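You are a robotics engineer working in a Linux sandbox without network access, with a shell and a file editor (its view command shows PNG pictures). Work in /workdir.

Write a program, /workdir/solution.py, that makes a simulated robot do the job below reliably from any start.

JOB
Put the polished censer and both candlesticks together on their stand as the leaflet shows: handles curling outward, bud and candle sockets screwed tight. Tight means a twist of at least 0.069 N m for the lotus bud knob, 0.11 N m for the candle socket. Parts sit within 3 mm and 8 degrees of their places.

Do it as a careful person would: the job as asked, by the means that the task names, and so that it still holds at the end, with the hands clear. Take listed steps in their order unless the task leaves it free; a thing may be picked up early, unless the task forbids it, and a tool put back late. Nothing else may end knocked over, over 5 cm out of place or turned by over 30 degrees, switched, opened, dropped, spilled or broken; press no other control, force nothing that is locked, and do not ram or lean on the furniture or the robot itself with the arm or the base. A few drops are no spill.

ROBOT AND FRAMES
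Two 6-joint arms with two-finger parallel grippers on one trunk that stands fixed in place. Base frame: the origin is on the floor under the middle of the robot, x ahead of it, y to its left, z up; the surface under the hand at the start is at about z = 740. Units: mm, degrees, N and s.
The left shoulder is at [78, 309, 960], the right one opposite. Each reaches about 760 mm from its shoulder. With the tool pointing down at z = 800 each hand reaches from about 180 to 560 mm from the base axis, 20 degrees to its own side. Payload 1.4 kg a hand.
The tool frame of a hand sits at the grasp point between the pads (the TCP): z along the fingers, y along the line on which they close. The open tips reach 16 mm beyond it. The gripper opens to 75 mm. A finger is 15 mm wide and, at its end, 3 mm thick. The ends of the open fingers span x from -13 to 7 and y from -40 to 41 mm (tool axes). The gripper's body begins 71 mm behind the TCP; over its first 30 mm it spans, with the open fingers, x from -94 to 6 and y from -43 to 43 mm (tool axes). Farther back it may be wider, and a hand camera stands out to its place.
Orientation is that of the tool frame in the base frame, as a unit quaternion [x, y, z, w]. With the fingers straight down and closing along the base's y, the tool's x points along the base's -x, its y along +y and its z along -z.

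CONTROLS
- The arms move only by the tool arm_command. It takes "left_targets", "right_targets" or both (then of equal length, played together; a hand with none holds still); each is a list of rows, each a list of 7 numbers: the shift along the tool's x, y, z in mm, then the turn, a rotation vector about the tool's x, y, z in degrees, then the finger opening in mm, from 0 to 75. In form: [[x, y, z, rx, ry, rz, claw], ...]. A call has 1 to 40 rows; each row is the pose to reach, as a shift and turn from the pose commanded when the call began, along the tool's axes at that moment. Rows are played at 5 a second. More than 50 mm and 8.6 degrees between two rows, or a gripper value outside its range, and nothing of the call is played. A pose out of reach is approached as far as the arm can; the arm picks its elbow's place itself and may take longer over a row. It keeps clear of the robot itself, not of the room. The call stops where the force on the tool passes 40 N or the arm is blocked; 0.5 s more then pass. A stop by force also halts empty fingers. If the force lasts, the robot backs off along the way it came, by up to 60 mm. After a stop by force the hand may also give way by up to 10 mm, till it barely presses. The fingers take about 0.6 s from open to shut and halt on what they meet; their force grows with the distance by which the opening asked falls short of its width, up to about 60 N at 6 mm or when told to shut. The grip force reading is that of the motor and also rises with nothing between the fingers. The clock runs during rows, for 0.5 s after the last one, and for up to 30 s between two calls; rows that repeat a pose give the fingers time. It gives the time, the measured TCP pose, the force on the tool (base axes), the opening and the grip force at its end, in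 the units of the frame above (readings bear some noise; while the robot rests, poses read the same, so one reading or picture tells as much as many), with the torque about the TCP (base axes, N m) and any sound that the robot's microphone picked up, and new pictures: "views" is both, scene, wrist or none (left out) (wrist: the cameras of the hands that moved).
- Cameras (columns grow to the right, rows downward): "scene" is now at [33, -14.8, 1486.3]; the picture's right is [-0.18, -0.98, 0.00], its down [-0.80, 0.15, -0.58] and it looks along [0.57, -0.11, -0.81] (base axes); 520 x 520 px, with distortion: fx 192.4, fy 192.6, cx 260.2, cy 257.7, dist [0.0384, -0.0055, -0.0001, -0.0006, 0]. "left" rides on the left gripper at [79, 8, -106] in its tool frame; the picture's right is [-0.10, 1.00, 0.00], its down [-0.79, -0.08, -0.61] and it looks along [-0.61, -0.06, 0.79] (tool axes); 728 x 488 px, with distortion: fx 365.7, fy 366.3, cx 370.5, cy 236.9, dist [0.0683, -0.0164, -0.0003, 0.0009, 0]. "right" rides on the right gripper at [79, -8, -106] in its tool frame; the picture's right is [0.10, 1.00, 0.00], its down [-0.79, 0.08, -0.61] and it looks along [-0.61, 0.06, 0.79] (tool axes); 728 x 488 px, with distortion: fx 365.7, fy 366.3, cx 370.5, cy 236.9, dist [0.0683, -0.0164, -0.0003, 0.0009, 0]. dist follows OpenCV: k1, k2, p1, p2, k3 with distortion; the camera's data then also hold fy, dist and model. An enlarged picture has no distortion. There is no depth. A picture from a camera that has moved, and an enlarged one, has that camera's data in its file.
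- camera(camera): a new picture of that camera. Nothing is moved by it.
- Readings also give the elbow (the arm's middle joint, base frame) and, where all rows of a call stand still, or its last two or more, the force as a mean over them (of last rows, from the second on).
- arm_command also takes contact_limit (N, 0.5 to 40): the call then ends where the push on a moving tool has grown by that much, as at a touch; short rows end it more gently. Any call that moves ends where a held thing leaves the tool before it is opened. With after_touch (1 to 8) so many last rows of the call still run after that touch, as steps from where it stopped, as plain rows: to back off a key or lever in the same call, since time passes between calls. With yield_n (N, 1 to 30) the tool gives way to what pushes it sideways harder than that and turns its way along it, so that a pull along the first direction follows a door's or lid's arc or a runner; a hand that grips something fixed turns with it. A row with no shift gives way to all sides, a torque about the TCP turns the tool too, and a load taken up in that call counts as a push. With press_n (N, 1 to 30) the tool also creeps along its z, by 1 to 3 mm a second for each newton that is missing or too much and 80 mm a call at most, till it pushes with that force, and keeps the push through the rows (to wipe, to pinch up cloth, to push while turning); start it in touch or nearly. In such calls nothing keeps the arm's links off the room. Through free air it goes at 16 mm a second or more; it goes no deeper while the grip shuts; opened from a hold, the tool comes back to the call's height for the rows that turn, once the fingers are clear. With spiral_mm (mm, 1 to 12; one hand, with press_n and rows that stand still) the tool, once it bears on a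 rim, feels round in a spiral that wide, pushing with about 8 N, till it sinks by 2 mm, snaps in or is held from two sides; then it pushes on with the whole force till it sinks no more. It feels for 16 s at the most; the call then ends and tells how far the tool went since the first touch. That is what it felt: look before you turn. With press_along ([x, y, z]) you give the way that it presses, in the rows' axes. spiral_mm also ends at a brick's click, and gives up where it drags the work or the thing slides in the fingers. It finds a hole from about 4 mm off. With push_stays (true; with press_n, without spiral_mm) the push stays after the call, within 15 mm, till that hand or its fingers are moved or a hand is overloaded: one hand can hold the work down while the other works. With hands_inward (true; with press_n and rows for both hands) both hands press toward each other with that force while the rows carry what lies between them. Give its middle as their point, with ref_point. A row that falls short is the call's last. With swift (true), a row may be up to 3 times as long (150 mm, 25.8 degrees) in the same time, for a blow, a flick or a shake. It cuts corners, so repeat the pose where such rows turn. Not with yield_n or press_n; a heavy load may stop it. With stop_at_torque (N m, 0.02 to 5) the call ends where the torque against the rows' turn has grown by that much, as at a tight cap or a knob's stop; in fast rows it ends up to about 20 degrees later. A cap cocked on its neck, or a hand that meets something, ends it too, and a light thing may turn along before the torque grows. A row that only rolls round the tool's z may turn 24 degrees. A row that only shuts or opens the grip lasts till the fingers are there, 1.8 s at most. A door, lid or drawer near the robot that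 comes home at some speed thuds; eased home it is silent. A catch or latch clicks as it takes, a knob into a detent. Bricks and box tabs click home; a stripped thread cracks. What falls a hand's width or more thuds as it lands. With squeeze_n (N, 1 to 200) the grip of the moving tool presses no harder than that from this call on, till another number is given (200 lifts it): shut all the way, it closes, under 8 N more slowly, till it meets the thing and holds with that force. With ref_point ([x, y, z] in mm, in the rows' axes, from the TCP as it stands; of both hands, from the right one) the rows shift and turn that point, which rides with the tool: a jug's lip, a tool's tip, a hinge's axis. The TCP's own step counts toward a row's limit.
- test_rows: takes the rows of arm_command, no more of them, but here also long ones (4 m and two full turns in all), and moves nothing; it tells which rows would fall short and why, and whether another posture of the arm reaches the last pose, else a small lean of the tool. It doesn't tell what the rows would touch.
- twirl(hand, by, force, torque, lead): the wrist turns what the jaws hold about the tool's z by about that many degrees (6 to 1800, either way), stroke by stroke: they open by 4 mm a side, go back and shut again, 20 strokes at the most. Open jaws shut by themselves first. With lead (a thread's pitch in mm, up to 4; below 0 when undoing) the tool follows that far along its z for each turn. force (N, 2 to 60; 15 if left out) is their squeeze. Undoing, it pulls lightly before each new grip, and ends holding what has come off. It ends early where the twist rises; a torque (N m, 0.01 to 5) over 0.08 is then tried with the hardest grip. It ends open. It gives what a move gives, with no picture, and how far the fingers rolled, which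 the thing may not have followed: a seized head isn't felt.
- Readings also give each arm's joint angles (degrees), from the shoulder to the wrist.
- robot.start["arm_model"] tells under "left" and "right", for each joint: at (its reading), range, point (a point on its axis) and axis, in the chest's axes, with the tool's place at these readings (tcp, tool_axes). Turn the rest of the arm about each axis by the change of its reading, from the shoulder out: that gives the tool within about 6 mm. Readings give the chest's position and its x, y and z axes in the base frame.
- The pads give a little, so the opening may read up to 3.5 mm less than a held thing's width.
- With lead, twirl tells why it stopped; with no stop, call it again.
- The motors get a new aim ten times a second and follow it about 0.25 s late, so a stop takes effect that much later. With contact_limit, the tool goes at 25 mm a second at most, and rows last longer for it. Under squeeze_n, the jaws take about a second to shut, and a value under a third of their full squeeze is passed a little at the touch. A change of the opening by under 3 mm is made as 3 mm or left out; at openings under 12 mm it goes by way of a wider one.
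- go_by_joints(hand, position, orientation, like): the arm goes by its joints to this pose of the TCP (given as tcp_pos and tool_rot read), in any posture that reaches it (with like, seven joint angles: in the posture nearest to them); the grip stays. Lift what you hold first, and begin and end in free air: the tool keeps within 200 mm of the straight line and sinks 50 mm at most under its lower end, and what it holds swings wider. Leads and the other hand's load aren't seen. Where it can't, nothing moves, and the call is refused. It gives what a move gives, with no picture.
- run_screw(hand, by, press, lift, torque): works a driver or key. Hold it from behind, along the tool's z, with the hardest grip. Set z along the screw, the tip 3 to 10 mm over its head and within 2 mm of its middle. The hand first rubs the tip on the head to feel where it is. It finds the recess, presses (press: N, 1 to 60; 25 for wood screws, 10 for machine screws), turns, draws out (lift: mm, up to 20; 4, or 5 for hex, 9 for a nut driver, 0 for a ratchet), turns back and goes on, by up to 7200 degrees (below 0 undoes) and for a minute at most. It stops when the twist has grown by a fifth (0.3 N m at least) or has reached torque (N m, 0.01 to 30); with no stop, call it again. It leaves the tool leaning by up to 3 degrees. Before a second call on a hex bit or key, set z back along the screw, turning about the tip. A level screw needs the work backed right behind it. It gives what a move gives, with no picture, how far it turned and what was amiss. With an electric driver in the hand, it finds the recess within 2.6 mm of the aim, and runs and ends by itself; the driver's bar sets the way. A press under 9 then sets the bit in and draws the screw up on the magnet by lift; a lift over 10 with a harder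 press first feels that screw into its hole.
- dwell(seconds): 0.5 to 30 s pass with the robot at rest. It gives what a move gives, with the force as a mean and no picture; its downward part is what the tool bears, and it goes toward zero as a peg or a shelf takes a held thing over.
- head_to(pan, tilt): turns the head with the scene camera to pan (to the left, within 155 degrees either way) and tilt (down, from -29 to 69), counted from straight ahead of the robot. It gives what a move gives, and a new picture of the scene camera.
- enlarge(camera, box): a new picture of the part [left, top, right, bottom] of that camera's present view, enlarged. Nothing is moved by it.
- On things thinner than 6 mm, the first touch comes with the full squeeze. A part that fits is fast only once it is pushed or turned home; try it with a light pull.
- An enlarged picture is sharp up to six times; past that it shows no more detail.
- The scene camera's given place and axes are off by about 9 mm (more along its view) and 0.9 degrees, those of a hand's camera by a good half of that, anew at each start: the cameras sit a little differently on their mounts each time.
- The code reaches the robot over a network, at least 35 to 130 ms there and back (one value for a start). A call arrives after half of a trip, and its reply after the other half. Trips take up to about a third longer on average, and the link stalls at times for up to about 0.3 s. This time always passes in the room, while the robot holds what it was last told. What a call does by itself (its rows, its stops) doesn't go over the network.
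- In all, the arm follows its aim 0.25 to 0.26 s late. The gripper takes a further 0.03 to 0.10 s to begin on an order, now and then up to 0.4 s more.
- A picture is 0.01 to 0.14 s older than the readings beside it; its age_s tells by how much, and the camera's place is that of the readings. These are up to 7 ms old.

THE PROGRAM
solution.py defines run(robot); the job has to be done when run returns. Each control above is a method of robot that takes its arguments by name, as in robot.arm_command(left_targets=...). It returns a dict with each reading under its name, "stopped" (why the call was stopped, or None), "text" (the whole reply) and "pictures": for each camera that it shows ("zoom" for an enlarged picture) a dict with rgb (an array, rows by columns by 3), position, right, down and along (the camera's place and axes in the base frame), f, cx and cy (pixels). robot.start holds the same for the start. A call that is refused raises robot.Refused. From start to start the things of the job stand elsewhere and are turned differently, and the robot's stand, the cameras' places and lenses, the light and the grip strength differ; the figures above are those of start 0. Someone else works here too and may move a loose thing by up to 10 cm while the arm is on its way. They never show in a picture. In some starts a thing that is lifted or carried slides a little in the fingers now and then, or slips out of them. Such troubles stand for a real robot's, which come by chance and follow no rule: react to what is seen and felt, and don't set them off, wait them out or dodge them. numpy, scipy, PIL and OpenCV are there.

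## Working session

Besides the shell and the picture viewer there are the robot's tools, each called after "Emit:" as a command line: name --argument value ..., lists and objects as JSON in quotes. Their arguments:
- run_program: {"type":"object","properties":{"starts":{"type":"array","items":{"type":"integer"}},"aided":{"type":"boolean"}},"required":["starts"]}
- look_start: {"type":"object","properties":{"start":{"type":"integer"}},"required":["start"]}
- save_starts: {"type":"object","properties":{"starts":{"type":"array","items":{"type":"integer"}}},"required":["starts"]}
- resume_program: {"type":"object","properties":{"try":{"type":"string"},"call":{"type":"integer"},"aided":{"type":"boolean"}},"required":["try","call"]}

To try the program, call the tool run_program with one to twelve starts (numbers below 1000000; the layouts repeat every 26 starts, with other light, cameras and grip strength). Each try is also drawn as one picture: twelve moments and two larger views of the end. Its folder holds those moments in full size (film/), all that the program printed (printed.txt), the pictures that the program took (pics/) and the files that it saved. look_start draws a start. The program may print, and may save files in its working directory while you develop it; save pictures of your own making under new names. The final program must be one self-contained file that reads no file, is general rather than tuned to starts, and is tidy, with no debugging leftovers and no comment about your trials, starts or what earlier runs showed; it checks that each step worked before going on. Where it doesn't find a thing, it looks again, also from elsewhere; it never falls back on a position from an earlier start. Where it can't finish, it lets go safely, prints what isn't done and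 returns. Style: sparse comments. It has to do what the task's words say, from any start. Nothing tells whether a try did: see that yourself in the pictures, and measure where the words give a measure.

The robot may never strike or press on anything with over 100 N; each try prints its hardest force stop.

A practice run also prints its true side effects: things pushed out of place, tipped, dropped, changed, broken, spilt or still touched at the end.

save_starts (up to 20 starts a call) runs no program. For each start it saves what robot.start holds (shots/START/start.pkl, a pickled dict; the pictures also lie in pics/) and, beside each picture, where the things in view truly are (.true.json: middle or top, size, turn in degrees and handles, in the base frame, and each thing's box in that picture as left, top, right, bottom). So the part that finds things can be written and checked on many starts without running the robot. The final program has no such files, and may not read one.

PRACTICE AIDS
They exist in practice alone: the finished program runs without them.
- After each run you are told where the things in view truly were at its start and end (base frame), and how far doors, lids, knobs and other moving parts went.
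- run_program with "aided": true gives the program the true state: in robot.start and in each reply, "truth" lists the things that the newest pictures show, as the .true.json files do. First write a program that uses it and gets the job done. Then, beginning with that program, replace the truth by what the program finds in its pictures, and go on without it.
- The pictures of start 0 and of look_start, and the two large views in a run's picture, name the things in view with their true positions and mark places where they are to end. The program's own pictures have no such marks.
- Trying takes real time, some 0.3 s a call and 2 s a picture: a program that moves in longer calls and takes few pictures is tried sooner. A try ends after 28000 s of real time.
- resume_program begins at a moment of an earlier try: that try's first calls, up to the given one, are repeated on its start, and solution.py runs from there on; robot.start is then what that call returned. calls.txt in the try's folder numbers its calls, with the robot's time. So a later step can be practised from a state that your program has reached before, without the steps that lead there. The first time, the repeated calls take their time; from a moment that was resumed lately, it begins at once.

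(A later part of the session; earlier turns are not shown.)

```bash
cd /workdir; sed -n 14,48p src/c_vision.py; cat src/d_arm.py
```

```text
    for p in pics:
        k = f / p['f']
        ramps = [np.minimum(np.arange(n) + 1, n - np.arange(n)).clip(0, 30) for n in p['rgb'].shape[:2]]
        weight = np.minimum.outer(*ramps)[..., None] ** 2
        place = np.array([[k, 0, centre[0] - k * p['cx']], [0, k, centre[1] - k * p['cy']]])
        total = total + cv2.warpAffine(np.dstack([p['rgb'] * weight, weight]).astype(np.float32), place, size)
    rgb = (total[..., :3] / np.maximum(total[..., 3:], 1e-3)).round().astype(np.uint8)
    return dict(pics[0], rgb=rgb, f=f, cx=centre[0], cy=centre[1])


class View:
    """A picture without distortion and the pose T of its camera."""

    def __init__(self, pic, T=None):
        self.rgb, self.f, self.c = pic['rgb'], pic['f'], np.array([pic['cx'], pic['cy']])
        if 'dist' in pic:
            K, plain = (np.array([[self.f, 0, self.c[0]], [0, fy, self.c[1]], [0, 0, 1]]) for fy in (pic['fy'], self.f))
            self.rgb = cv2.undistort(self.rgb, K, np.array(pic['dist']), None, plain)
        self.T = camera_pose(pic) if T is None else T
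        self.size = np.array(self.rgb.shape[1::-1])
        self.valid = cv2.erode(self.rgb.any(2).astype(np.uint8), np.ones((9, 9)), borderValue=0) > 0
        self._levels, self._masks = {}, None

    def level(self, blur):
        if blur not in self._levels:
            self._levels[blur] = np.log(cv2.GaussianBlur(self.rgb.astype(np.float32), (0, 0), blur) + 25)
        return self._levels[blur]

    def mask(self, colour):
        if self._masks is None:
            L = np.log(cv2.GaussianBlur(self.rgb.astype(np.float32), (0, 0), 1) + 6)
            red, warm = L[..., 0] - L[..., 1], L[..., 1] - L[..., 2]
            blue = (red + warm < -.12) & (warm < 0)
            if blue.mean() > .05:
                red = red - np.clip(np.median(red[blue]) + .15, -.08, .08)
# ---------------------------------------------------------------- arms

# Joints: azimuth, shoulder, elbow, wrist pitch, wrist yaw, roll.
LO, HI = np.array([-148, -88, 2, -88, -88, -118]), np.array([148, 118, 175, 88, 88, 118])
STIFFNESS = np.radians([80, 80, 80, 10, 10, 10])
# Friction as degrees of lag: without load, and for each N m that the joint bears.
FRICTION, LOAD_FRICTION = np.array([.34, .28, .2, .53, .62, .62]), np.array([0, .154, .137, .38, .73, .7])
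MASS = dict(stand=.5, plinth=.2, bowl=.26, lid=.08, bud=.02, handle=.02, foot=.155, stem=.06, dish=.05, socket=.03)
UPPER, FORE, KINK, WRIST = 264, 252.25, 13.76, 74
TCP, PAD = shift(44, 0, 166.3), np.array([-2.5, 0, 9])
ROOT = {hand: shift(60, 300 * side, 960) for hand, side in SIDE.items()}
WANDER = np.array([.7, .7, .7, .2, .2, .2])


def fk(hand, q):
    q = np.moveaxis(q, -1, 0)
    arm = ROOT[hand] @ rz(q[0]) @ shift(20) @ ry(q[1]) @ shift(z=UPPER) @ ry(q[2] - KINK) @ shift(z=FORE)
    return arm @ ry(q[3] + KINK) @ shift(z=WRIST) @ rx(q[4]) @ rz(q[5]) @ TCP


def ik(hand, T):
    """Joint angles for tool poses; NaN where they are out of reach."""
    T = inv(ROOT[hand]) @ T @ inv(TCP)
    x, y, z = np.moveaxis(T[..., :3, 3], -1, 0)
    azimuth = np.arctan2(y, x)
    M = rz(-np.degrees(azimuth)) @ T
    pitch = np.arctan2(M[..., 0, 2], M[..., 2, 2]) % (2 * np.pi)
    r, z = np.hypot(x, y) - 20 - WRIST * np.sin(pitch), z - WRIST * np.cos(pitch)
    c = (r * r + z * z - UPPER ** 2 - FORE ** 2) / (2 * UPPER * FORE)
    bend = np.arccos(np.where(abs(c) < 1, c, np.nan))
    shoulder = np.arctan2(r, z) - np.arctan2(FORE * np.sin(bend), UPPER + FORE * c)
    elbow = bend + np.radians(KINK)
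    return np.degrees(np.stack([azimuth, shoulder, elbow, pitch - shoulder - elbow,
                                -np.arcsin(M[..., 1, 2].clip(-1, 1)), np.arctan2(M[..., 1, 0], M[..., 1, 1])], -1))


def skeleton(hand, q):
    """Points along the forearm and the hand."""
    T, q = fk(hand, q), np.moveaxis(q, -1, 0)
    fore = ROOT[hand] @ rz(q[0]) @ shift(20) @ ry(q[1]) @ shift(z=UPPER) @ ry(q[2] - KINK)
    return np.concatenate([apply(fore, np.linspace(0, (0, 0, FORE), 4)),
                           apply(T, np.array([(-44, 0, -166), (-44, 0, -90), (0, 0, 0), (70, 0, -106)]))], -2)


def margin(q):
    return np.nan_to_num(np.minimum(q - LO, HI - q).min(-1), nan=-99)


def rates(function, x):
    """Derivatives of a pose, as nudges."""
    return between(function(x), np.array([function(x + d) for d in np.eye(len(x)) * .01])).T * 100


class Arm:
    """One arm with its friction, its sag and what the pictures have shown about its errors."""

    def __init__(self, robot, hand):
        self.robot, self.hand, self.side = robot, hand, SIDE[hand]
        self.read(robot.start)
        self.aim, self.opening = self.q, 75
        self.held = self.grip = self.gripped = None
        axes = np.array([[-.0995 * self.side, .995, 0], [-.79, -.079 * self.side, -.608], [-.605, -.0605 * self.side, .794]])
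        self.mount = pose([79, 8 * self.side, -106], Rotation.from_matrix(axes.T))
        # Offsets of the joints, of the arm's root and, for the present posture only, of the tool.
        self.errors, self.learnt_at = np.zeros(18), self.q
        self.cov = np.diag(np.r_[1.5, 1, 1, 4, 3, 3, 20, 14, 7, .6, .8, .8, WANDER] ** 2)

    def read(self, reply):
        a, s = reply[f'{self.hand}_joint angles'], -self.side
        q = np.array([s * a[0], a[1], a[3], a[4], s * (a[5] - 90), s * a[6]])
        J = rates(lambda x: fk(self.hand, x), q)[:3]
        miss = reply[f'{self.hand}_tcp_pos'] - fk(self.hand, q)[:3, 3]
        self.q = q + J.T @ np.linalg.solve(J @ J.T + 2 * np.eye(3), miss)
        self.gap, self.reply = reply[f'{self.hand}_finger_gap'], reply

    def true(self, q, errors=None):
        e = self.errors if errors is None else errors
        root = nudge(np.eye(4), e[6:12], ROOT[self.hand][:3, 3])
        return root @ fk(self.hand, q + e[:6]) @ nudge(np.eye(4), e[12:])

    def solve(self, T):
        e = self.errors
        root = nudge(np.eye(4), e[6:12], ROOT[self.hand][:3, 3])
        return ik(self.hand, inv(root) @ T @ inv(nudge(np.eye(4), e[12:]))) - e[:6]

    @property
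    def tool(self):
        return self.true(self.q)

    def bodies(self):
        """The hand and what it holds."""
        T = self.tool
        hand = [Body(PALM_SHAPE, T)] + [Body(S, T @ shift(y=s * self.gap / 2)) for s, S in FINGER_SHAPES.items()]
        if self.held:
            self.held.T = T @ self.grip
            hand.append(self.held)
        return hand

    def camera(self):
        """The expected pose of the hand's camera, and its covariance."""
        kept = np.r_[np.ones(12), np.full(6, np.exp(-norm(self.q - self.learnt_at) / 25))]
        self.cov = self.cov * np.outer(kept, kept) + np.diag((1 - (kept * .98) ** 2) * np.r_[np.zeros(12), WANDER] ** 2)
        self.errors, self.learnt_at = self.errors * kept, self.q
        self.H = rates(lambda e: self.true(self.q, e) @ self.mount, self.errors)
        return self.tool @ self.mount, self.H @ self.cov @ self.H.T

    def learn(self, T, cov):
        """Takes over the camera's pose and covariance from a fit."""
        expected = self.H @ self.cov @ self.H.T
        gain = self.cov @ self.H.T @ inv(expected)
        for _ in range(3):
            self.errors = self.errors + gain @ between(self.tool @ self.mount, T)
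        self.cov = self.cov - gain @ (expected - cov) @ gain.T

    def fit_mount(self, picture):
        """Finds the camera's place on the hand from the outline of the open fingers."""
        view, found = View(picture), []
        fingers = [Body(Shape([finger_loft(s, self.gap)[1:]], None, step=.8, cell=1, crease=180), np.eye(4))
                   for s in (1, -1)]
        root = Body(Shape([slab([(55, 100, -110), (55, 100, -40)], -42)], None, step=20, cell=1), np.eye(4))
        for x, y in product((-7, 0, 7), repeat=2):
            view.T = self.mount @ shift(x, y)
            fit(view, fingers, [root], spread([4.5] * 3 + [.3] * 3), np.array([18, 10, 6, 4, 2.5, 2]) * view.f / 365)
            found.append((min(f.score for f in fingers), view.T))
        score, T = max(found, key=lambda pair: pair[0])
        if score > .5:
            self.mount = T
        return score > .5

    def drag(self, q):
        """By how much a command has to allow for weight, and for friction."""
        near = np.asarray(q)[..., None, :] + np.vstack([np.zeros(6), np.eye(6) * .1])
        T, upper, fore = fk(self.hand, near), np.radians(near[..., 1]), np.radians(near[..., 1] + near[..., 2] - KINK)
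        own = T[..., 2, :] @ (-44, 0, -110, 1) + 391 * np.cos(upper) + 128 * np.cos(fore)
        load = own * 0
        if self.held:
            load = MASS[self.held.kind] * T[..., 2, :] @ self.grip @ (0, 0, min(self.held.shape.mid[2], 28), 1)
        own, load = ((e[..., 1:] - e[..., :1]) * .00981 / np.radians(.1) for e in (own, load))
        return (.035 * own + load) / STIFFNESS, FRICTION + LOAD_FRICTION * abs(own + load)

    def sync(self):
        """Makes the present pose the commanded one."""
        q, s = (self.q + self.drag(self.q)[0]).clip(LO + 1, HI - 1), -self.side
        T = fk(self.hand, q)
        with suppress(self.robot.Refused):
            self.read(self.robot.go_by_joints(
                hand=self.hand, position=T[:3, 3].tolist(), orientation=Rotation.from_matrix(T[:3, :3]).as_quat().tolist(),
                like=[float(v) for v in (s * q[0], q[1], 0, q[2], q[3], 90 + s * q[4], s * q[5])]))
            self.aim = q

    def play(self, aims, swift=False):
        """Commands these joint angles, one row each."""
        aims = np.array([self.aim, *aims]).clip(LO + .5, HI - .5)
        if np.isnan(aims).any():
            raise Trouble(f'the {self.hand} arm cannot reach that far')
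        step = between(fk(self.hand, aims[:-1]), fk(self.hand, aims[1:])) / (3 if swift else 1)
        n = np.ceil(np.maximum(norm(step[:, :3], axis=1) / 44, norm(step[:, 3:], axis=1) / 8.2) + 1e-9).astype(int)
        aims = np.concatenate([np.linspace(a, b, k + 1)[1:] for a, b, k in zip(aims, aims[1:], n)])
        for i in range(0, len(aims), 40):
            D = inv(fk(self.hand, self.aim)) @ fk(self.hand, aims[i:i + 40])
            rows = np.c_[between(np.eye(4), D), np.full(len(D), self.opening)]
            self.read(self.robot.arm_command(**{f'{self.hand}_targets': rows.tolist()}, swift=swift))
            self.aim = aims[i:i + 40][-1]
            if why := self.reply['stopped']:
                self.aim = self.q
                raise Trouble(f'the {self.hand} arm {why}')

    def follow(self, path, push=0, swift=False):
        """Goes through joint angles, leading each joint by its friction; push is a downward force on the pads."""
        lead, aims = np.zeros(6), []
        steps, pushes = np.diff([self.q, *path], axis=0), np.broadcast_to(push, len(path))
        for q, step, force, sag, friction in zip(path, steps, pushes, *self.drag(path)):
            lead = (lead + 6 * step).clip(-friction, friction)
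            aims.append(q + lead + sag + (force * self.pushing(q) if force else 0))
        self.play(aims, swift)
        if abs(self.q - path[-1]).max() > 8:
            raise Trouble(f'the {self.hand} arm did not get to its goal')

    def pushing(self, q):
        """How far the commands have to lie beyond the joints for each newton of downward push."""
        return -np.degrees(rates(lambda x: self.true(x) @ shift(*PAD), q)[2]) / 1000 / STIFFNESS

    def rest(self, rows):
        self.play([self.q + self.drag(self.q)[0]] * rows)

    def solve_by(self, joints, T, offset):
        """Joint angles that bring a frame on the tool to T, its place before all, by these joints alone."""
        q, weight = self.q.copy(), np.array([10, 10, 10, 1, 1, 1])
        for _ in range(3):
            J = rates(lambda x: self.true(x) @ offset, q)[:, joints] * weight[:, None]
            q[joints] += np.linalg.lstsq(J, between(self.true(q) @ offset, T) * weight, rcond=None)[0]
        return q

    def line_up(self, T, offset, tolerance, twist=2):
        """Sets the arm so that the shoulder alone will take a frame on the tool to T.

        Shoulder and elbow make no fine steps; the other joints do, by short pulses past their friction.
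        """
        boost, way = np.zeros(6), np.zeros(6)
        for attempt in range(14):
            q = self.solve_by([0, 1, 3, 4, 5], T, offset)
            coarse = (abs(q - self.q) > [.25, 9, 9, 9, 9, twist]) & (attempt < 5)
            if not coarse.any():
                q = self.solve_by([1, 3, 4], T, offset)
            miss = (q - self.q) * [1, 0, 0, 1, 1, 1]
            wide = abs(miss) * norm(rates(lambda x: self.true(x) @ offset, q)[:3], axis=0)
            if not coarse.any() and norm(wide) < tolerance * max(1, attempt / 7):
                return True
            moving = coarse | ((wide > .6 * tolerance) & [False, False, False, True, True, False])
            boost = np.where(np.sign(miss) == way, boost, -.12)
            before, way, (sag, friction) = self.q, np.sign(miss), self.drag(self.q)
            pulse = moving * (miss + way * (friction + boost))
            self.play([before + sag + pulse] * 2 + [before + sag + moving * miss])
            boost += moving * (.1 + .4 * abs(miss)).clip(0, .25) * ((self.q - before) * way < .4 * abs(miss))
        return False

    def lower(self, T, offset, pushes=2):
        """Lowers a frame on the tool to the height of T by the shoulder; returns how far it stays above."""
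        down = np.eye(6)[1]
        rate = -rates(lambda x: self.true(x) @ offset, self.q)[2, 1]

        def above():
            return (self.tool @ offset - T)[2, 3]

        self.follow(self.q + np.outer([.4, .7, .9, 1, 1], down) * above() / rate)
        for _ in range(pushes):
            if above() > 1:
                self.play([self.aim + down * min(above() / rate, .35)] * 2)
        return above()

    def fingers(self, opening, rows=4):
        self.opening = float(np.clip(opening, 0, 75))
        self.rest(rows)
```

```bash
cd /workdir; cat src/e_world.py
```

```text
# ---------------------------------------------------------------- the work place

def finger_hull():
    z = np.r_[16, 14:-51:-4.]
    back = np.interp(z, [-50, -38, -13, 14, 16], [-95, -59, -29, -9.1, -4.6])
    front, outer = (np.interp(z, FINGER[:, 0], FINGER[:, i]) for i in (2, 4))
    grow = .06 * (16 - z)
    sides = np.full_like(z, 3.5), np.maximum(outer + 2 + grow, 4)
    return np.concatenate([np.c_[x, y, z] for x in (back - grow, (back + front) / 2, front + grow) for y in sides])


def box_hull(*spans):
    X = np.stack(np.meshgrid(*[np.linspace(a, b, int((b - a) / 22) + 2) for a, b in spans]), -1).reshape(-1, 3)
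    return X[((X == X.min(0)) | (X == X.max(0))).any(1)]


FINGER_HULL = finger_hull()
HAND_HULL = np.r_[box_hull((-97, 8), (-50, 50), (-101, -71)), box_hull((-84, -4), (-40, 40), (-210, -120)),
                  box_hull((62, 95), (-22, 22), (-122, -92)), box_hull((10, 50), (-15, 15), (-130, -110))]


def clear_of_robot(hand, q, room):
    """Whether the hand keeps off the robot's pedestal, mast and shoulders."""
    x, y, z = np.moveaxis(apply(fk(hand, q), np.r_[HAND_HULL[::3], [(0, 40, 16), (0, -40, 16)]]), -1, 0)
    shoulder = norm([x - 60, abs(y) - 300, np.maximum(z - 1000, 0)], axis=0)
    return (((x > 178 + room) | (z > 885 + room)) & (x > 30) & (shoulder > 105 + room)).all(-1)


class Relief:
    """The height of whatever stands on the table."""
    CELL, CORNER, SIZE = 2, np.array([-200, -1000]), np.array([700, 1000])

    def __init__(self, things):
        height = np.full(self.SIZE, TABLE, np.float32)
        for thing in things:
            X = apply(thing.T, thing.shape.skin)
            if thing.kind == 'leaflet':
                X = np.concatenate([X + d for d in product((-10, -6, 6, 10), (-10, -6, 6, 10), [10])])
            np.maximum.at(height, self.cells(X), X[:, 2])
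        self.fine = cv2.dilate(height, np.ones((3, 3)))
        self.bare = cv2.erode(self.fine, np.ones((3, 3)))
        self.coarse = cv2.dilate(height, cv2.getStructuringElement(cv2.MORPH_ELLIPSE, (15, 15)))

    def cells(self, X):
        at = ((X[..., :2] - self.CORNER) / self.CELL).astype(np.int32).clip(0, self.SIZE - 1)
        return at[..., 0], at[..., 1]

    def above(self, X, height):
        return (X[..., 2] - height[self.cells(X)]).min(-1)

    def under_fingers(self, tools, gap, slack=False):
        X = FINGER_HULL + np.multiply.outer(gap, [[0, .5, 0]])
        return self.above(apply(tools, np.concatenate([X, X * [1, -1, 1]], -2)), self.bare if slack else self.fine)

    def under_hand(self, tools):
        return self.above(apply(tools, HAND_HULL), self.coarse)


def parked(arm):
    return np.array([62. * arm.side, 0, 105, 70, 0, 0])


class Bench:
    """The things on the table, and the two arms that look at them and move among them."""

    def __init__(self, robot):
        self.robot, self.things, self.rng = robot, [], np.random.default_rng(0)
        self.arms = [Arm(robot, hand) for hand in SIDE]
        self.scene_error, self.top = None, None
        self.setbacks, self.lost_at = 0, np.array([450, 0, TABLE])

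    def all(self, kind):
        return [t for t in self.things if t.kind == kind]

    def relief(self, without=()):
        return Relief([t for t in self.things if t not in without and all(t is not a.held for a in self.arms)])

    def on_top(self, X, border):
        return all(cv2.pointPolygonTest(self.top, (float(x), float(y)), True) > border for x, y in X[:, :2])

    def carry(self, thing, T):
        """Puts a thing at T, together with all that rests on it."""
        change = T @ inv(thing.T)
        for other in self.things:
            if thing in other.chain():
                other.T = change @ other.T

    def settle(self):
        """Draws each seated part back toward its seat, so that the errors of fits do not add up."""
        for thing in sorted(self.things, key=lambda t: len(t.chain())):
            if thing.base:
                self.carry(thing, nudge(thing.T, .4 * between(thing.T, thing.base.T @ thing.place)))

    def missing(self, *kinds):
        return [kind for kind in kinds if len(self.all(kind)) < NEEDED[kind]]

    def forget(self, thing):
        self.lost_at = thing.centre
        self.things = [t for t in self.things if thing not in t.chain()]

    # ------------------------------------------------------------ moving

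    def other(self, arm):
        return self.arms[arm is self.arms[0]]

    def travel(self, arm, goal):
        """Goes to these joint angles over everything on the table."""
        self.park(self.other(arm))
        self.swing(arm, goal)

    def swing(self, arm, goal):
        relief = self.relief()
        X = FINGER_HULL + [0, arm.gap / 2, 0]
        X = np.r_[X, X * [1, -1, 1], HAND_HULL]
        if arm.held:
            X = np.r_[X, apply(arm.grip, arm.held.shape.rough)]
        # A foot may slide down by the length of its rod.
        room = 60 if arm.held and arm.held.kind == 'foot' else 22
        near = norm(between(arm.tool, arm.true(goal)) * [1, 1, 0, 2, 2, 2]) < 25
        for level in range(760, 1200, 15):
            via = []
            for q in arm.q, goal:
                rise = max(0, level - apply(arm.true(q), X)[:, 2].min())
                high = arm.solve(shift(z=rise) @ arm.true(q))
                if margin(high) < 0 or high[2] < min(q[2], 30) - .1:
                    high = (q + np.array([0, -1, 0, 1, 0, 0]) * rise / 7).clip(LO + 2, HI - 2)
                via.append(high)
            if near or relief.above(apply(arm.true(np.linspace(*via, 60)), X), relief.coarse).min() > room:
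                break
        corners = np.array([arm.q, *via, goal])
        steps = between(arm.true(corners[:-1]), arm.true(corners[1:]))
        effort = np.max([norm(steps[:, :3], axis=1) / 32, norm(steps[:, 3:], axis=1) / 6.5,
                         abs(np.diff(corners, axis=0)).max(1) / 6.5], 0) * [1.6, 1, 1.6] + 1e-3
        at = np.r_[0, np.cumsum(effort)]
        n = int(at[-1]) + 4
        pace = np.cumsum(np.minimum(np.minimum(np.arange(n) + 1, n - np.arange(n)), 4) ** 1.5)
        arm.follow(np.array([np.interp(pace / pace[-1] * at[-1], at, joint) for joint in corners.T]).T)
        arm.sync()

    def slide(self, arm, T, step=8):
        """Moves the tool along a straight line, slowing down at its end."""
        start = arm.tool
        d = between(start, T)
        n = int(max(norm(d[:3]), 2 * norm(d[3:])) / step * 1.5) + 2
        path = arm.solve(np.array([nudge(start, d * u) for u in 1 - np.linspace(1, 0, n + 1)[1:] ** 1.6]))
        if margin(path).min() < 0:
            raise Trouble(f'the {arm.hand} arm cannot reach that far')
        arm.follow(path)

    def withdraw(self, arm, rise):
        if margin(arm.solve(shift(z=np.linspace(0, rise, 6)) @ arm.tool)).min() > .5:
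            self.slide(arm, shift(z=rise) @ arm.tool, 12)
        else:
            up = np.array([0, -1, 0, 1, 0, 0]) * rise / 7
            arm.follow(np.linspace(arm.q, (arm.q + up).clip(LO + 1, HI - 1), int(rise / 10) + 3)[1:])

    def park(self, *arms):
        for arm in arms:
            if norm(arm.q - parked(arm)) > 10:
                self.swing(arm, parked(arm))

    # ------------------------------------------------------------ looking

    def scene_view(self):
        whole = View(self.robot.head_to(pan=0, tilt=55)['pictures']['scene'])
        u = whole.project(np.array([(x, y, TABLE) for x in (170, 930) for y in (-620, 620)]))
        lo, hi = np.maximum(u.min(0), 0), np.minimum(u.max(0), whole.size)
        cuts = [np.linspace(a, b, int((b - a) / whole.f / .5) + 2) for a, b in zip(lo, hi)]
        boxes_ = [[max(x0 - 3, 0), max(y0 - 3, 0), x1 + 3, y1 + 3] for (x0, x1), (y0, y1) in
                  product(*[zip(c, c[1:]) for c in cuts])]
        return View(stitch([self.robot.enlarge(camera='scene', box=[min(int(v), 520) for v in box])['pictures']['zoom']
                            for box in boxes_]))

    def survey(self):
        """Checks the known things with the scene camera and looks for the missing ones."""
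        self.park(*self.arms)
        self.settle()
        view = self.scene_view()
        given = view.T
        if self.scene_error is None:
            self.things = find(view, [])
            cov, scatter = spread([6, 6, 9, .9, .9, .9]), 15
        else:
            view.T, cov, scatter = given @ self.scene_error, spread([2, 2, 2, .2, .2, .2]), 2
        known = [t for t in self.things if t.kind != 'leaflet']
        for thing in known:
            thing.cov = None if thing.base else level_cov(scatter, 3)
        fit(view, known, self.all('leaflet'), cov, (8, 4, 3, 3))
        self.scene_error = inv(given) @ view.T
        for thing in known:
            if thing.home and thing.base:
                self.inspect(view, thing)
            elif thing.seen > 30 and not present(thing):
                self.follow_up(view, thing)
        self.things += find(view, self.things)
        blue = cv2.morphologyEx(view.mask('table'), cv2.MORPH_OPEN, np.ones((25, 25)))
        corners = [view.on_level(u, TABLE)[:2] for u in cv2.convexHull(cv2.findNonZero(blue))[:, 0]]
        self.top = np.array(corners, np.float32)
        return view

    def inspect(self, view, thing):
        """Checks that the uppermost part of a stack is still there, and fully down."""
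        free = Body(thing.shape, thing.T, spread([.4, .4, 3, 2, 2, 2]))
        fit(view, [free], [t for t in self.things if t is not thing], reach=(10, 6, 3, 2))
        note('inspect', thing.kind, round(thing.seen), thing.score, thing.contrast, free.score, between(thing.T, free.T).round(1))
        if thing.seen > 100 and not any(t.base is thing for t in self.things):
            if not present(free, .25):
                self.forget(thing)
            elif (free.T - thing.T)[2, 3] > 2.8 and free.score > thing.score + .1:
                thing.sit(thing.base, inv(thing.base.T) @ free.T)

    def follow_up(self, view, thing):
        """Forgets a thing that has gone, unless it is found nearby with its load."""
        group = [t for t in self.things if thing in t.chain()]
        others = [t for t in self.things if t not in group]
        if len(group) > 1:
            d = search(view, group, others, level_cov(45, 12), thing.centre, self.rng)
            self.carry(thing, nudge(thing.T, d, thing.centre))
            thing.cov = level_cov(5, 3)
            fit(view, group, others, reach=(10, 5, 3))
        if not present(thing):
            self.forget(thing)

    def look(self, arm, sought=None):
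        """Takes a picture and fits the camera and the things to it; the sought thing may be farther off."""
        T, cov = arm.camera()
        view = View(self.robot.camera(camera=arm.hand)['pictures'][arm.hand], T)
        hand, far_hand = arm.bodies(), self.other(arm).bodies()
        things = [t for t in self.things if t not in hand + far_hand and t.kind != 'leaflet']
        self.settle()
        for thing in things:
            thing.score = thing.seen = thing.contrast = 0
        things = [t for t in things if len(outline(view, t, [], 20, view.f * .1).u)]
        view.trusted = False
        if not things:
            return view
        ahead = np.array([T[:3, 3] + 200 * T[:3, 2]])
        J = pixel_rates(view, Outline(ahead[[0, 0]], None, np.eye(2), None, None), T[:3, 3])
        if np.sqrt(np.diag(J @ cov @ J.T).max()) > view.f / 70:
            view.T = nudge(T, -search(view, things, hand, cov, T[:3, 3], self.rng))
        before = {t: t.T for t in things}
        for thing in things:
            thing.cov = level_cov(*PLAY.get(thing.kind, (.25, 1)) if thing.base else (1.3, 1.2))
        for body in hand:
            body.T = view.T @ inv(T) @ body.T
        if sought in things and not sought.base:
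            sought.cov = level_cov(2.5, 8 if tilt(sought.T) > 30 else 2)
            others = [t for t in things + hand if t is not sought]
            d = search(view, [sought], others, sought.cov, sought.centre, self.rng)
            sought.T = nudge(sought.T, d, sought.centre)
        cov = fit(view, things, hand + far_hand + self.all('leaflet'), cov, (14, 8, 4, 2.5, 2))
        view.trusted = sum(t.seen * (t.score + .25 * t.contrast - .47) for t in things) > 20
        for thing in things:
            if not (view.trusted and (thing.base or present(thing))):
                thing.T = before[thing]
        if view.trusted:
            arm.learn(view.T, cov[:6, :6])
        view.T = arm.tool @ arm.mount
        return view

    def fit_held(self, arm, view, reach, guesses, cov):
        """The held thing as the picture shows it, starting from each of these guesses."""
        thing, tool, pivot = arm.held, arm.tool, np.eye(6)
        pivot[:3, 3:] = np.radians(np.cross(apply(tool, arm.grip[:3, 3]) - apply(tool, PAD), np.eye(3)))
        bodies = [Body(thing.shape, T, pivot @ cov @ pivot.T) for T in guesses]
        for body in bodies:
            fit(view, [body], [t for t in self.things + arm.bodies() if t is not thing], reach=reach)
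            body.worth = body.seen * (body.score - .3)
        return max(bodies, key=lambda b: b.worth)

    def look_at_held(self, arm, view):
        """Fits the held thing to the picture of its own hand; it may have slid in the fingers."""
        tool, turning = arm.tool, arm.held.kind != 'handle'
        reach = np.array([14, 8, 4, 2, 1]) * (view.f / view.local(arm.held.centre)[2] / 2.6) ** .5 + 1
        guesses = slides(arm, turning)
        best = self.fit_held(arm, view, reach, guesses[:1], spread((.9, .4, .9, 1, 1.5, 1), tool))
        sliding = spread((1, .4, 1, 1.5, 4 if turning else 1, 1.5), tool) + spread((0, 0, 3, 0, 0, 0))
        slid = self.fit_held(arm, view, reach, guesses[:1 if best.score > .5 + .1 * turning else None], sliding)
        note('fits', best.worth, best.score, between(arm.gripped, inv(tool) @ best.T).round(1), slid.worth, slid.score, between(arm.gripped, inv(tool) @ slid.T).round(1))
        if slid.seen > 110 and slid.worth > 1.25 * max(best.worth, 0) + 12:
            best, arm.gripped = slid, inv(tool) @ slid.T
        arm.held.T, arm.grip = best.T, inv(tool) @ best.T
        return best.score > .3 or best.seen < 110

    def viewpoint(self, arm):
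        """Joint angles from which the other hand's camera sees the held thing across the fingers."""
        helper, relief, n = self.other(arm), self.relief(), 4000
        target = apply(arm.tool @ arm.grip, np.array([(0, 0, -25.), (0, 0, 0), (0, 0, 10)]))
        side, off, height, far, heading, lean = self.rng.uniform((0, -55, 12, 220, -35, -5), (2, 55, 50, 520, 35, 50), (n, 6)).T
        facing = rz(yaw(arm.tool) + 90 + 180 * np.floor(side) + off)
        eyes = shift(*target[0]) @ facing @ ry(height) @ shift(-far)
        tools = shift(*eyes[:, :3, 3].T) @ facing @ rz(heading) @ ry(180 - lean) @ shift(*-helper.mount[:3, 3])
        x, y, z = apply(inv(tools @ helper.mount), target[:1])[:, 0].T
        q = helper.solve(tools)
        cost = (off / 20) ** 2 + (height / 35) ** 2 + (far / 300) ** 2 + (20 / margin(q)) ** 2
        cost[(margin(q) < 4) | (abs(x) > .6 * z) | (abs(y + .15 * z) > .25 * z)] = np.inf
        for i in np.argsort(cost)[:np.isfinite(cost).sum()]:
            apart = skeleton(helper.hand, np.linspace(helper.q, q[i], 8))[..., None, :] - skeleton(arm.hand, arm.q)
            blockers = [t for t in self.things + arm.bodies() if t is not arm.held]
            blockers += [Body(S, tools[i] @ shift(y=s * 37)) for s, S in FINGER_SHAPES.items()]
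            if (norm(apart, axis=-1).min() > 150 and clear_of_robot(helper.hand, q[i], 15)
                    and min(relief.under_fingers(tools[i], 75), relief.under_hand(tools[i])) > 35
                    and not any(b.shape.hides(b.T, target + (0, 0, 3), eyes[i, :3, 3]).any() for b in blockers)):
                note('viewpoint', helper.hand, off[i], height[i], far[i], q[i].round())
                return q[i]
        return None

    def watch(self, arm):
        """Brings the other hand's camera to bear on the held thing, if it can."""
        helper, q = self.other(arm), self.viewpoint(arm)
        if q is None:
            return False
        helper.opening = 75
        self.swing(helper, q)
        return self.look(helper).trusted

    def look_across(self, arm, base):
        """Measures the held thing against its base in the other hand's enlarged picture."""
        helper = self.other(arm)
        T = helper.tool @ helper.mount
        x, y, z = apply(inv(T), apply(arm.tool @ arm.grip, np.array([0, 0, 10])))
        centre, half = (370, 237) + 366 * np.array([x, y]) / z, 366 * 65 / z
        box = np.r_[centre - half, centre + half].clip(0, (728, 488) * 2)
        view = View(self.robot.enlarge(camera=helper.hand, box=box.astype(int).tolist())['pictures']['zoom'], T)
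        reach = np.array([4, 2.4, 1.2, .6, .4]) * view.f / z
        stack = [t for t in self.things if t is not arm.held and base in t.chain()]
        for thing in stack:
            thing.cov = None
        fit(view, stack, arm.bodies() + helper.bodies(), spread((1.5, 1.5, .5, .1, .1, .1), T), reach)
        best = self.fit_held(arm, view, reach, slides(arm, True), spread((3, .25, 3, 1, 5, 1), arm.tool))
        note('across', base.score, best.score, best.seen, between(T, view.T).round(1), between(arm.grip, inv(arm.tool) @ best.T).round(1), across=(view, stack + [best], arm))
        if base.score > .2 and best.score > .35:
            arm.grip = arm.gripped = inv(arm.tool) @ best.T

    def calibrate(self, arm):
        """Looks at the table from several postures till the arm's errors are known."""
        centre = np.median([t.centre for t in self.things], 0) - ROOT[arm.hand][:3, 3]
        toward, mounted, good = np.degrees(np.arctan2(centre[1], centre[0])), False, 0
        relief = self.relief()
        for swing, reach, height, heading, lean in ((0, 240, 940, 0, 0), (12, 330, 910, -35, 8), (-8, 330, 900, 40, 8),
                                                    (5, 400, 890, 0, 22), (25, 260, 920, -20, 0),
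                                                    (-20, 260, 930, 20, -5), (0, 200, 980, 0, -8)):
            T = shift(*ROOT[arm.hand][:2, 3]) @ rz(toward + swing * arm.side) @ shift(reach, 0, height)
            T = T @ rz(heading * arm.side) @ ry(180 - lean)
            if margin(arm.solve(T)) > 2 and min(relief.under_fingers(T, 75), relief.under_hand(T)) > 40:
                self.travel(arm, arm.solve(T))
                if not mounted:
                    mounted = arm.fit_mount(self.robot.enlarge(camera=arm.hand, box=[170, 130, 560, 390])['pictures']['zoom'])
                good += mounted and self.look(arm).trusted
                if good == 4:
                    break
        if good < 2:
            raise Trouble(f'the {arm.hand} arm could not be calibrated')

    def hunt(self, kind):
        """Looks over the table with the hands' cameras till no thing of this kind is missing."""
        spots = sorted(product((300, 470, 640), range(-400, 401, 200)), key=lambda spot: norm(spot - self.lost_at[:2]))
        for i, (x, y) in enumerate([self.lost_at[:2]] * 4 + spots):
            arm = self.arms[i % 2 if i < 4 else int(y < 0)]
            toward, relief = np.degrees(np.arctan2(y - 300 * arm.side, x - 60)), self.relief()
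            for lean, far in product((-25, -10, 5, 20)[::1 if i < 2 else -1], (290, 350)):
                camera = rz(toward + self.rng.uniform(-40, 40)) @ ry(180 - lean) @ arm.mount
                T = shift(x, y, TABLE) @ shift(*-camera[:3, 3]) @ camera @ shift(0, .25 * far, -far) @ inv(arm.mount)
                if (margin(arm.solve(T)) > 4 and clear_of_robot(arm.hand, arm.solve(T), 15)
                        and min(relief.under_fingers(T, 75), relief.under_hand(T)) > 40):
                    arm.opening = 75
                    self.travel(arm, arm.solve(T))
                    self.things += find(self.look(arm), self.things, arm.bodies())
                    break
            if not self.missing(kind):
                return
        raise Trouble(f'a {kind} cannot be found')


PLAY = {'plinth': (.3, .6), 'bowl': (.5, 1.2), 'lid': (.4, 1), 'foot': (.45, 1), 'handle': (.6, 3)}


def slipped(x, z, pitch):
    """A change of a thing's place between the pads."""
    return shift(*PAD + (x, 0, z)) @ ry(pitch) @ shift(*-PAD)


def slides(arm, turning):
    """Poses that the held part may have taken by sinking and turning between the pads, or lying nearer or farther."""
    tool, poses = arm.tool, []
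    pad = apply(tool, PAD)
    top = apply(tool @ arm.gripped, arm.held.shape.corners)[:, 2].max()
    for sunk, pitch in product(np.arange(0, max(top - pad[2], 11), 5), (0, -10, 10) if turning else [0]):
        poses.append(shift(z=-sunk) @ tool @ slipped(0, 0, pitch) @ arm.gripped)
    sight = unit(pad - apply(tool, arm.mount[:3, 3]))
    return poses + [shift(*depth * sight) @ poses[0] for depth in (-7, 7) if turning]


def present(thing, bar=.55):
    return thing.score + .5 * thing.contrast > bar
```

```bash
cd /workdir; cat src/f_plan.py
```

```text
# ---------------------------------------------------------------- choosing grasps

# For each part: how low the fingertips reach on it, and its width for each heading of the hand.
GRASPS = {'stand': (20.3, {-90: 52, 90: 52}), 'plinth': (15.5, {0: 48, 90: 66}),
          'bowl': (58.5, dict.fromkeys(range(0, 180, 15), 54)), 'lid': (7, {0: 56}), 'bud': (3.5, {0: 21}),
          'handle': (22, {0: 6, 180: 6, 90: 14, -90: 14}), 'foot': (42, {0: 6}), 'stem': (22, {0: 24}), 'dish': (3.5, {0: 56}),
          'socket': (8, {0: 22})}
WALL = shift(62.5)
KEEP_OFF = dict(foot=85, bowl=75, block=75, leaflet=0)
FINGERTIP = np.array([(6.1, 0, 14), (3.8, 0, 16), (-4.6, 0, 16), (-9.1, 0, 14)])
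LAID = ROLLING | {'handle'}
SPARE, STOPOVER, EDGEWISE = 14, 5, 2


@cache
def grasps(kind):
    """Tool poses in the part's frame, by grasp and symmetric copy, and each grasp's width."""
    floor, widths = GRASPS[kind]
    found = []
    for heading, lean in product(widths, range(-135, 140, 5)):
        edgewise = kind == 'handle' and heading % 180 > 0
        least = {'stand': -10, 'foot': -55}.get(kind, -35)
        if not (abs(lean) > 30 if edgewise else kind in LAID or least <= lean < 70):
            continue
        # The fingertips must not reach past the side on which the part may be lying.
        G = ry(180 - lean) @ shift(*-PAD)
        tip, way = apply(G, FINGERTIP), np.sign(lean) * (kind in LAID and abs(lean) > 25)
        back = way * max((way * tip[:, 0]).max() - (1.2 if edgewise else 4.7 if kind == 'handle' else 7.3), 0)
        G = rz(heading) @ shift(-back, 0, floor - 5 * edgewise - tip[:, 2].min()) @ G
        G = shift(2.2) @ G if kind == 'handle' else G
        found.append((WALL @ G if kind == 'stand' else G, widths[heading]))
    for a, b in product((0, 5, 10), (90, -90)) if kind in SCREWED else ():
        found.append((shift(*SHAPES[kind].mid) @ rz(a) @ rx(b) @ shift(*-PAD - (1, 0, 2.5)), SHAPES[kind].hi[2]))
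    return symmetries(kind) @ np.array([G for G, _ in found])[:, None], np.array([width for _, width in found])


def lean_of(tools):
    return np.degrees(np.arctan2(-tools[..., 2, 0], -tools[..., 2, 2]))


def steep(tools, slack):
    return (tools[..., 2, 2] < -.4 + .04 * slack) & (abs(tools[..., 2, 1]) < .3 + .05 * slack)


def tool_costs(arm, tools, width, relief, rise, slack=False):
    """How awkward each tool pose is to reach from above; infinite where it cannot be done.

    Plans keep a reserve, which slack frees once the part is in the hand.
    """
    costs = np.full(tools.shape[:-2], np.inf)
    at = np.nonzero(steep(tools, slack))
    T, width = tools[at], np.broadcast_to(width, costs.shape)[at]
    q = arm.solve(np.array([T, shift(z=rise) @ T]))
    room, bend = margin(q).min(0), np.nan_to_num(q[..., 2]).min(0) - KINK
    ok = (room > 5 - 3 * slack) & (bend > 16 - 6 * slack)
    T, q, width, at = T[ok], q[0, ok], width[ok], tuple(i[ok] for i in at)
    cost = ((np.maximum(14 - room[ok], 0) / 6) ** 2 + (np.maximum(50 - bend[ok], 0) / 18) ** 2 + (q[:, 4] / 50) ** 2
            + (q[:, 5] / 110) ** 2 + ((lean_of(T) - 12) / 30) ** 2 + (T[:, 2, 1] / .2) ** 2)
    for i in np.array_split(np.arange(len(T)), 1 + len(T) // 1000) if len(T) else ():
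        shut, opened, wide = (relief.under_fingers(T[i], gap, slack) for gap in
                              (width[i], np.minimum(width[i] + SPARE, 75), width[i] + SPARE + 10))
        hand = relief.under_hand(T[i])
        clear = (np.minimum(shut, opened) > 1.5 - 1.5 * slack) & (hand > 8 - 4 * slack)
        clear &= clear_of_robot(arm.hand, q[i], 10 - 10 * slack)
        cost[i] += np.where(clear, (np.maximum(25 - hand, 0) / 12) ** 2 + 2 * (wide < 1.5), np.inf)
    costs[at] = cost
    return costs


def headroom(kind, T):
    """How far above its grasp the hand is clear of a part."""
    shape = SHAPES[kind]
    return max(25, .7 * shape.radius) if (tilt(T) > 30).any() else shape.hi[2] - GRASPS[kind][0] + 16


def site_costs(bench, kind, T, relief, rise=None):
    """Costs of a part at T, or at each of several like poses, by arm, grasp and copy."""
    G, widths = grasps(kind)
    tools, rise = T[..., None, None, :, :] @ G, rise or headroom(kind, T)
    costs = np.min([np.stack([tool_costs(arm, tools, widths[:, None], relief, rise, slack) for arm in bench.arms], -3)
                    + 15 * slack for slack in {False, bench.setbacks > 1}], 0)
    if kind == 'handle':
        costs += EDGEWISE * (widths[:, None] > 6)
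    return costs + .4 * bench.setbacks * bench.rng.random(costs.shape[-3:])


def for_turning(costs):
    """Costs of the copies of a grasp as the middle of a stroke."""
    return np.mean([np.roll(costs, k, -1) for k in range(-2, 3)], 0)


def free_places(bench, kind, relief, barred, lying):
    """Poses in which a part could be set down on the table."""
    shape, places = SHAPES[kind], []
    radius = norm(shape.corners[:, :2], axis=1).max() + 12
    disc = radius * np.array([(0, 0, 0)] + [(r * np.cos(a), r * np.sin(a), 0) for r in (.5, 1) for a in np.arange(12) * .52])
    for x, y in product(np.arange(150, 600, 30), np.arange(-540, 541, 30)):
        X = disc + (x, y, TABLE)
        if relief.above(X, relief.coarse) > -1 and bench.on_top(X[:1], radius + 45) and not barred(kind, X[0]):
            places.append(shift(x, y))
    sides = FALLEN[kind][:1 if kind in ROUND else 3] if lying else [np.eye(4)]
    ways = [rz(a) @ side for side in sides for a in range(0, 360 if lying or kind not in ROUND else 1, 30)]
    poses = [resting(kind, P @ R @ shift(*-shape.mid)) for P in places for R in ways]
    return np.array([poses[i] for i in bench.rng.permutation(len(poses))[:160]]).reshape(-1, 4, 4)


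def landings(arm, kind, grip, width, places, relief, slack=False):
    """Tool poses that set a held part down, by place, spin and slant, with their costs.

    A part that rights itself may be let go a little aslant, and any part a little above the table.
    """
    slants = np.arange(-15, 16, 5) if kind in ROLLING | {'foot'} else np.zeros(1)
    tools = (places[:, None] @ symmetries(kind) @ inv(grip) @ shift(*PAD))[:, :, None] @ ry(slants) @ shift(*-PAD)
    costs = np.full(tools.shape[:3], np.inf)
    at = np.nonzero(steep(tools, slack))
    low = apply(tools[at] @ grip, SHAPES[kind].corners[::3])[..., 2].min(-1)
    lift = (low + 2.5 - apply(tools[at], FINGERTIP)[..., 2].min(-1)).clip(0, 3)
    tools[at] = shift(z=TABLE - low + lift) @ tools[at]
    costs[at] = tool_costs(arm, tools[at], width, relief, 25, slack) + .3 * (slants[at[2]] / 5) ** 2 + .2 * lift
    return tools, costs


def seat_costs(bench, kind, seat):
    costs = site_costs(bench, kind, seat.pose, bench.relief(), seat.depth + 25)
    if kind in SCREWED:
        costs = np.where(grasps(kind)[0][..., 2, 2] < -.72, for_turning(costs), np.inf)
    return 2 * costs.min(-1)


def near(stands, reserve=15, tools=np.zeros((0, 4, 4))):
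    """A test of whether a part is in the way of a stand, or of the hand, at one of these poses."""
    hull = apply(tools, np.r_[HAND_HULL, FINGER_HULL + (0, 37, 0), FINGER_HULL - (0, 41, 0)]).reshape(-1, 3)

    def barred(kind, X):
        local, size = abs(apply(inv(stands), X[None])[..., 0, :2]), SHAPES[kind].hi
        low = hull[hull[:, 2] < TABLE + size[2] + 10 + reserve]
        return ((local < SHAPES['stand'].hi[:2] + KEEP_OFF.get(kind, 55) + reserve).all(-1).any()
                or (norm((low - X)[:, :2], axis=1) < size[0] + 20 + reserve).any())
    return barred


def relief_at_turn(bench, thing):
    """The table as it will be when it is this part's turn, without the part."""
    built = bench.all('stand')
    for kind, (base, places, _) in STEPS.items():
        built += [Thing(kind, t.T @ T) for t in built if t.kind == base for T in places]
        if kind == thing.kind:
            break
    used = {t.kind for t in built} - {thing.kind}
    return Relief(built + [t for t in bench.things if t is not thing and t.kind not in used])


Move = namedtuple('Move', 'cost arm tool width places onward', defaults=(None, None))


def route(bench, thing, goal, barred, stopover=True):
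    """The first move of the best way to take a part to a goal, given as costs by arm and grasp.

    Without a goal, any place will do from which it can be taken later, upright if possible.
    """
    kind, relief = thing.kind, bench.relief([thing])
    start = site_costs(bench, kind, thing.T, relief)
    G, widths = grasps(kind)
    take = start.min(-1)

    def move(a, g, cost, *stop):
        return Move(take[a, g] + cost, bench.arms[a], G[g, start[a, g].argmin()], widths[g], *stop)

    total = take + (np.inf if goal is None else goal)
    a, g = np.unravel_index(total.argmin(), total.shape)
    best = move(a, g, np.inf if goal is None else goal[a, g])
    if best.cost < STOPOVER + 2 or not stopover:
        return best
    if kind == 'handle' and goal is not None:
        seats = [s for s in handle_stations(bench.things) if occupant(bench.things, s) in (None, thing)]
        there = site_costs(bench, kind, np.array([s.pose for s in seats]).reshape(-1, 4, 4), relief).min(-1)
        onward = STOPOVER + (there + goal).min((1, 2))
        hops = STOPOVER + (there[:, None] + there).min((2, 3))
        for _ in range(2):
            onward = np.minimum(onward, (hops + onward).min(1, initial=np.inf))
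        for seat, costs in zip(seats, there + onward[:, None, None]):
            a, g = np.unravel_index((take + costs).argmin(), take.shape)
            best = min(best, move(a, g, costs[a, g], seat), key=lambda m: m.cost)
        goal = np.minimum(goal, (there + onward[:, None, None]).min(0, initial=np.inf))
    for lying in [False] * (kind != 'handle') + [True] * (kind in LAID):
        if lying and (best.cost < 2 * STOPOVER + 5 or kind == 'handle' and thing.base):
            break
        places = free_places(bench, kind, relief, barred, lying)
        there = site_costs(bench, kind, places, relief_at_turn(bench, thing) if goal is None else relief).min(-1)
        if lying and kind in ROLLING:
            raising = abs(G[:, 0, 2, 2] + np.cos(np.radians(45))) < .05
            onward = 2 * STOPOVER + 4 + np.where(raising, there, np.inf).min((1, 2))
        else:
            onward = STOPOVER + (there + (0 if goal is None else goal)).min((1, 2))
        onward += norm(places[:, :2, 3] - thing.T[:2, 3], axis=1) / 250
        places, onward = (x[np.argsort(onward)[:60]] for x in (places, onward))
        for a, g in zip(*np.nonzero(take + onward.min(initial=np.inf) < best.cost)):
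            costs = landings(bench.arms[a], kind, inv(G[g, 0]), widths[g], places, relief)[1].min((1, 2)) + onward
            best = min(best, move(a, g, costs.min(), places, onward), key=lambda m: m.cost)
    return best


def next_move(bench, kind):
    """The part of this kind to take next, its move and the seat that it is meant for."""
    barred = near(bench.all('stand')[0].T)
    for seat in open_seats(bench.things, kind):
        goal = seat_costs(bench, kind, seat)
        loose = [t for t in bench.all(kind) if not t.home and occupant(bench.things, seat) in (None, t)]
        for stopover in False, True:
            moves = {t: route(bench, t, goal, barred, stopover) for t in loose}
            thing = min(moves, key=lambda t: moves[t].cost, default=None)
            if thing and moves[thing].cost < (np.inf if stopover else STOPOVER + 2):
                return thing, moves[thing], seat
    raise Trouble(f'no {kind} is within reach')


def rehearse(bench):
    """The cost of the hardest step, were the set built with the stand where it is."""
    trial, worst = copy(bench), 0
    trial.things = [t for t in bench.things if t.home or t.kind in ('block', 'leaflet', 'handle')]
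    for kind in STEPS:
        while seats := open_seats(trial.things, kind):
            seat = seats[0]
            cost = seat_costs(trial, kind, seat).min()
            if kind == 'handle' and any(not t.home for t in trial.all(kind)):
                try:
                    thing, move, seat = next_move(trial, kind)
                except Trouble:
                    return np.inf
                trial.things.remove(thing)
                cost = move.cost - 2 * STOPOVER
            part, worst = Thing(kind, seat.pose), max(worst, cost)
            part.base, part.home = seat.base, True
            trial.things.append(part)
    return worst


def stand_move(bench):
    """The next move toward a place for the stand at which each handle goes straight into its ear."""
    stand, loose = bench.all('stand')[0], loose_parts(bench)
    fixed, relief = bench.relief([stand, *loose]), bench.relief([stand])
    grid = product(range(340, 540, 20), range(-160, 161, 20), range(0, 180, 12))
    places = np.array([shift(x, y, TABLE) @ rz(a) for x, y, a in grid])
    plan = stand.shape.rough * [1.1, 1.35, 0]
    places = places[[bench.on_top(apply(T, stand.shape.corners[:4]), 25)
                     and fixed.above(apply(T, plan), fixed.coarse) > -1 for T in places]]

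    def costs(kind, T, rise=None):
        return site_costs(bench, kind, places @ T, fixed, rise).min(-1)

    def holding(T):
        return np.minimum(site_costs(bench, 'stand', T, relief), site_costs(bench, 'stand', T, fixed) + 3)

    take = np.min([site_costs(bench, 'handle', t.T, bench.relief([t, *loose])).min(-1) for t in bench.all('handle')], 0)
    total = sum((take.clip(0, 30) + 2 * costs('handle', shift(z=34) @ T, 60)).min((1, 2)) for T in STEPS['handle'][1])
    far = np.maximum(norm((places - stand.T)[:, :2, 3], axis=1) / 45, abs(wrap(yaw(places) - yaw(stand.T), 180)) / 27)
    total += 4 * (far > 1) + .2 * far + [3 * sum(near(T, 0)(t.kind, t.centre) for t in loose) for T in places]
    best, start = np.argsort(total)[:150], holding(stand.T)
    places, total = places[best], total[best]
    total += sum(costs('foot', shift(z=95) @ T, 30).min((1, 2)) for T in STEPS['foot'][1])
    end = holding(places)
    total = total[:, None, None] + start.min(-1) + end.min(-1)
    if np.isinf(total.min(initial=np.inf)):
        raise Trouble('there is no better place for the stand')
    i, a, g = np.unravel_index(total.argmin(), total.shape)
    (G, widths), stands = grasps('stand'), np.array([stand.T, places[i]])
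    tools = G[g, [start[a, g].argmin(), end[i, a, g].argmin()]]
    blocking = [t for t in loose if near(places[i], 0)(t.kind, t.centre)
                or np.isinf(tool_costs(bench.arms[a], stands @ tools, widths[g], Relief([t]), 25)).any()]
    if blocking:
        return clear_away(bench, blocking, near(stands, tools=stands @ tools))
    return stand, Move(total.min(), bench.arms[a], tools[0], widths[g], places[[i]], 0), None


def loose_parts(bench):
    return [t for t in bench.things if t.kind in STEPS and not t.base]


def clear_away(bench, things, barred):
    moves = {t: route(bench, t, None, barred) for t in things}
    thing = min(moves, key=lambda t: moves[t].cost, default=None)
    if not thing or np.isinf(moves[thing].cost):
        raise Trouble('nothing can be cleared away')
    return thing, moves[thing], None


def best_shove(bench, things):
    """The part, the arm and the first and last tool pose of a push with shut fingers that brings it into the open."""
    options = []
    for thing, way in product(things, rz(np.arange(0, 360, 15))):
        X, ahead, rest = apply(thing.T, thing.shape.rough), way[:3, 0], bench.relief([thing])
        if any(rest.above(X + s * ahead, rest.bare) < -3 for s in (15, 30, 45)) or not bench.on_top(X + 45 * ahead, 40):
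            continue
        low = X[X[:, 2] < X[:, 2].min() + 20]
        tip = low.mean(0) + ahead * ((low - low.mean(0)) @ ahead).min() - 14 * ahead
        tips = shift(*tip[:2], X[:, 2].min() + 5) @ way @ rz(np.arange(0, 360, 30))[:, None] @ ry(180 - np.arange(-20, 61, 10))
        path = np.array([shift(*s * ahead) @ tips @ shift(z=-16) for s in (0, 28, 56)])
        then = min(site_costs(bench, thing.kind, shift(*45 * ahead) @ thing.T, rest).min(), 30)
        for arm in bench.arms:
            costs = tool_costs(arm, path[0], 0, bench.relief(), 40, True) + tool_costs(arm, path, 0, rest, 40, True).max(0)
            costs += 3 * abs(tips[..., :3, 0] @ ahead)
            i, j = np.unravel_index(costs.argmin(), costs.shape)
            options.append((costs.min() + then, thing, arm, path[0, i, j], path[-1, i, j]))
    cost, *shove = min(options, key=lambda option: option[0], default=[np.inf])
    if np.isinf(cost):
        raise Trouble('nothing can be pushed into the open')
    return shove


def hemmed_in(bench):
    """The loose parts that will be hard to get at once the set has grown beside them."""
    def cost(thing, relief):
        return site_costs(bench, thing.kind, thing.T, relief).min()

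    return [t for t in loose_parts(bench) if t.lifts < 2 and near(bench.all('stand')[0].T, 120)(t.kind, t.centre)
            and cost(t, relief_at_turn(bench, t)) > cost(t, bench.relief([t])) + 8]


def with_room(bench, kind):
    """The next move for this kind of part or, where loose parts hinder it, a move that clears one of them away."""
    def without(things):
        trial = copy(bench)
        trial.things = [t for t in bench.things if t not in things]
        return next_move(trial, kind)

    with suppress(Trouble):
        return without([])
    hindering = [t for t in loose_parts(bench) if t.kind != kind]
    wanted, move, _ = without(hindering)
    for thing in sorted(hindering, key=lambda t: -norm(t.centre - wanted.centre)):
        if len(hindering) > 1:
            with suppress(Trouble):
                move = without(set(hindering) - {thing})[1]
                hindering.remove(thing)
    return clear_away(bench, hindering, near(bench.all('stand')[0].T, 40, wanted.T @ move.tool[None]))
```

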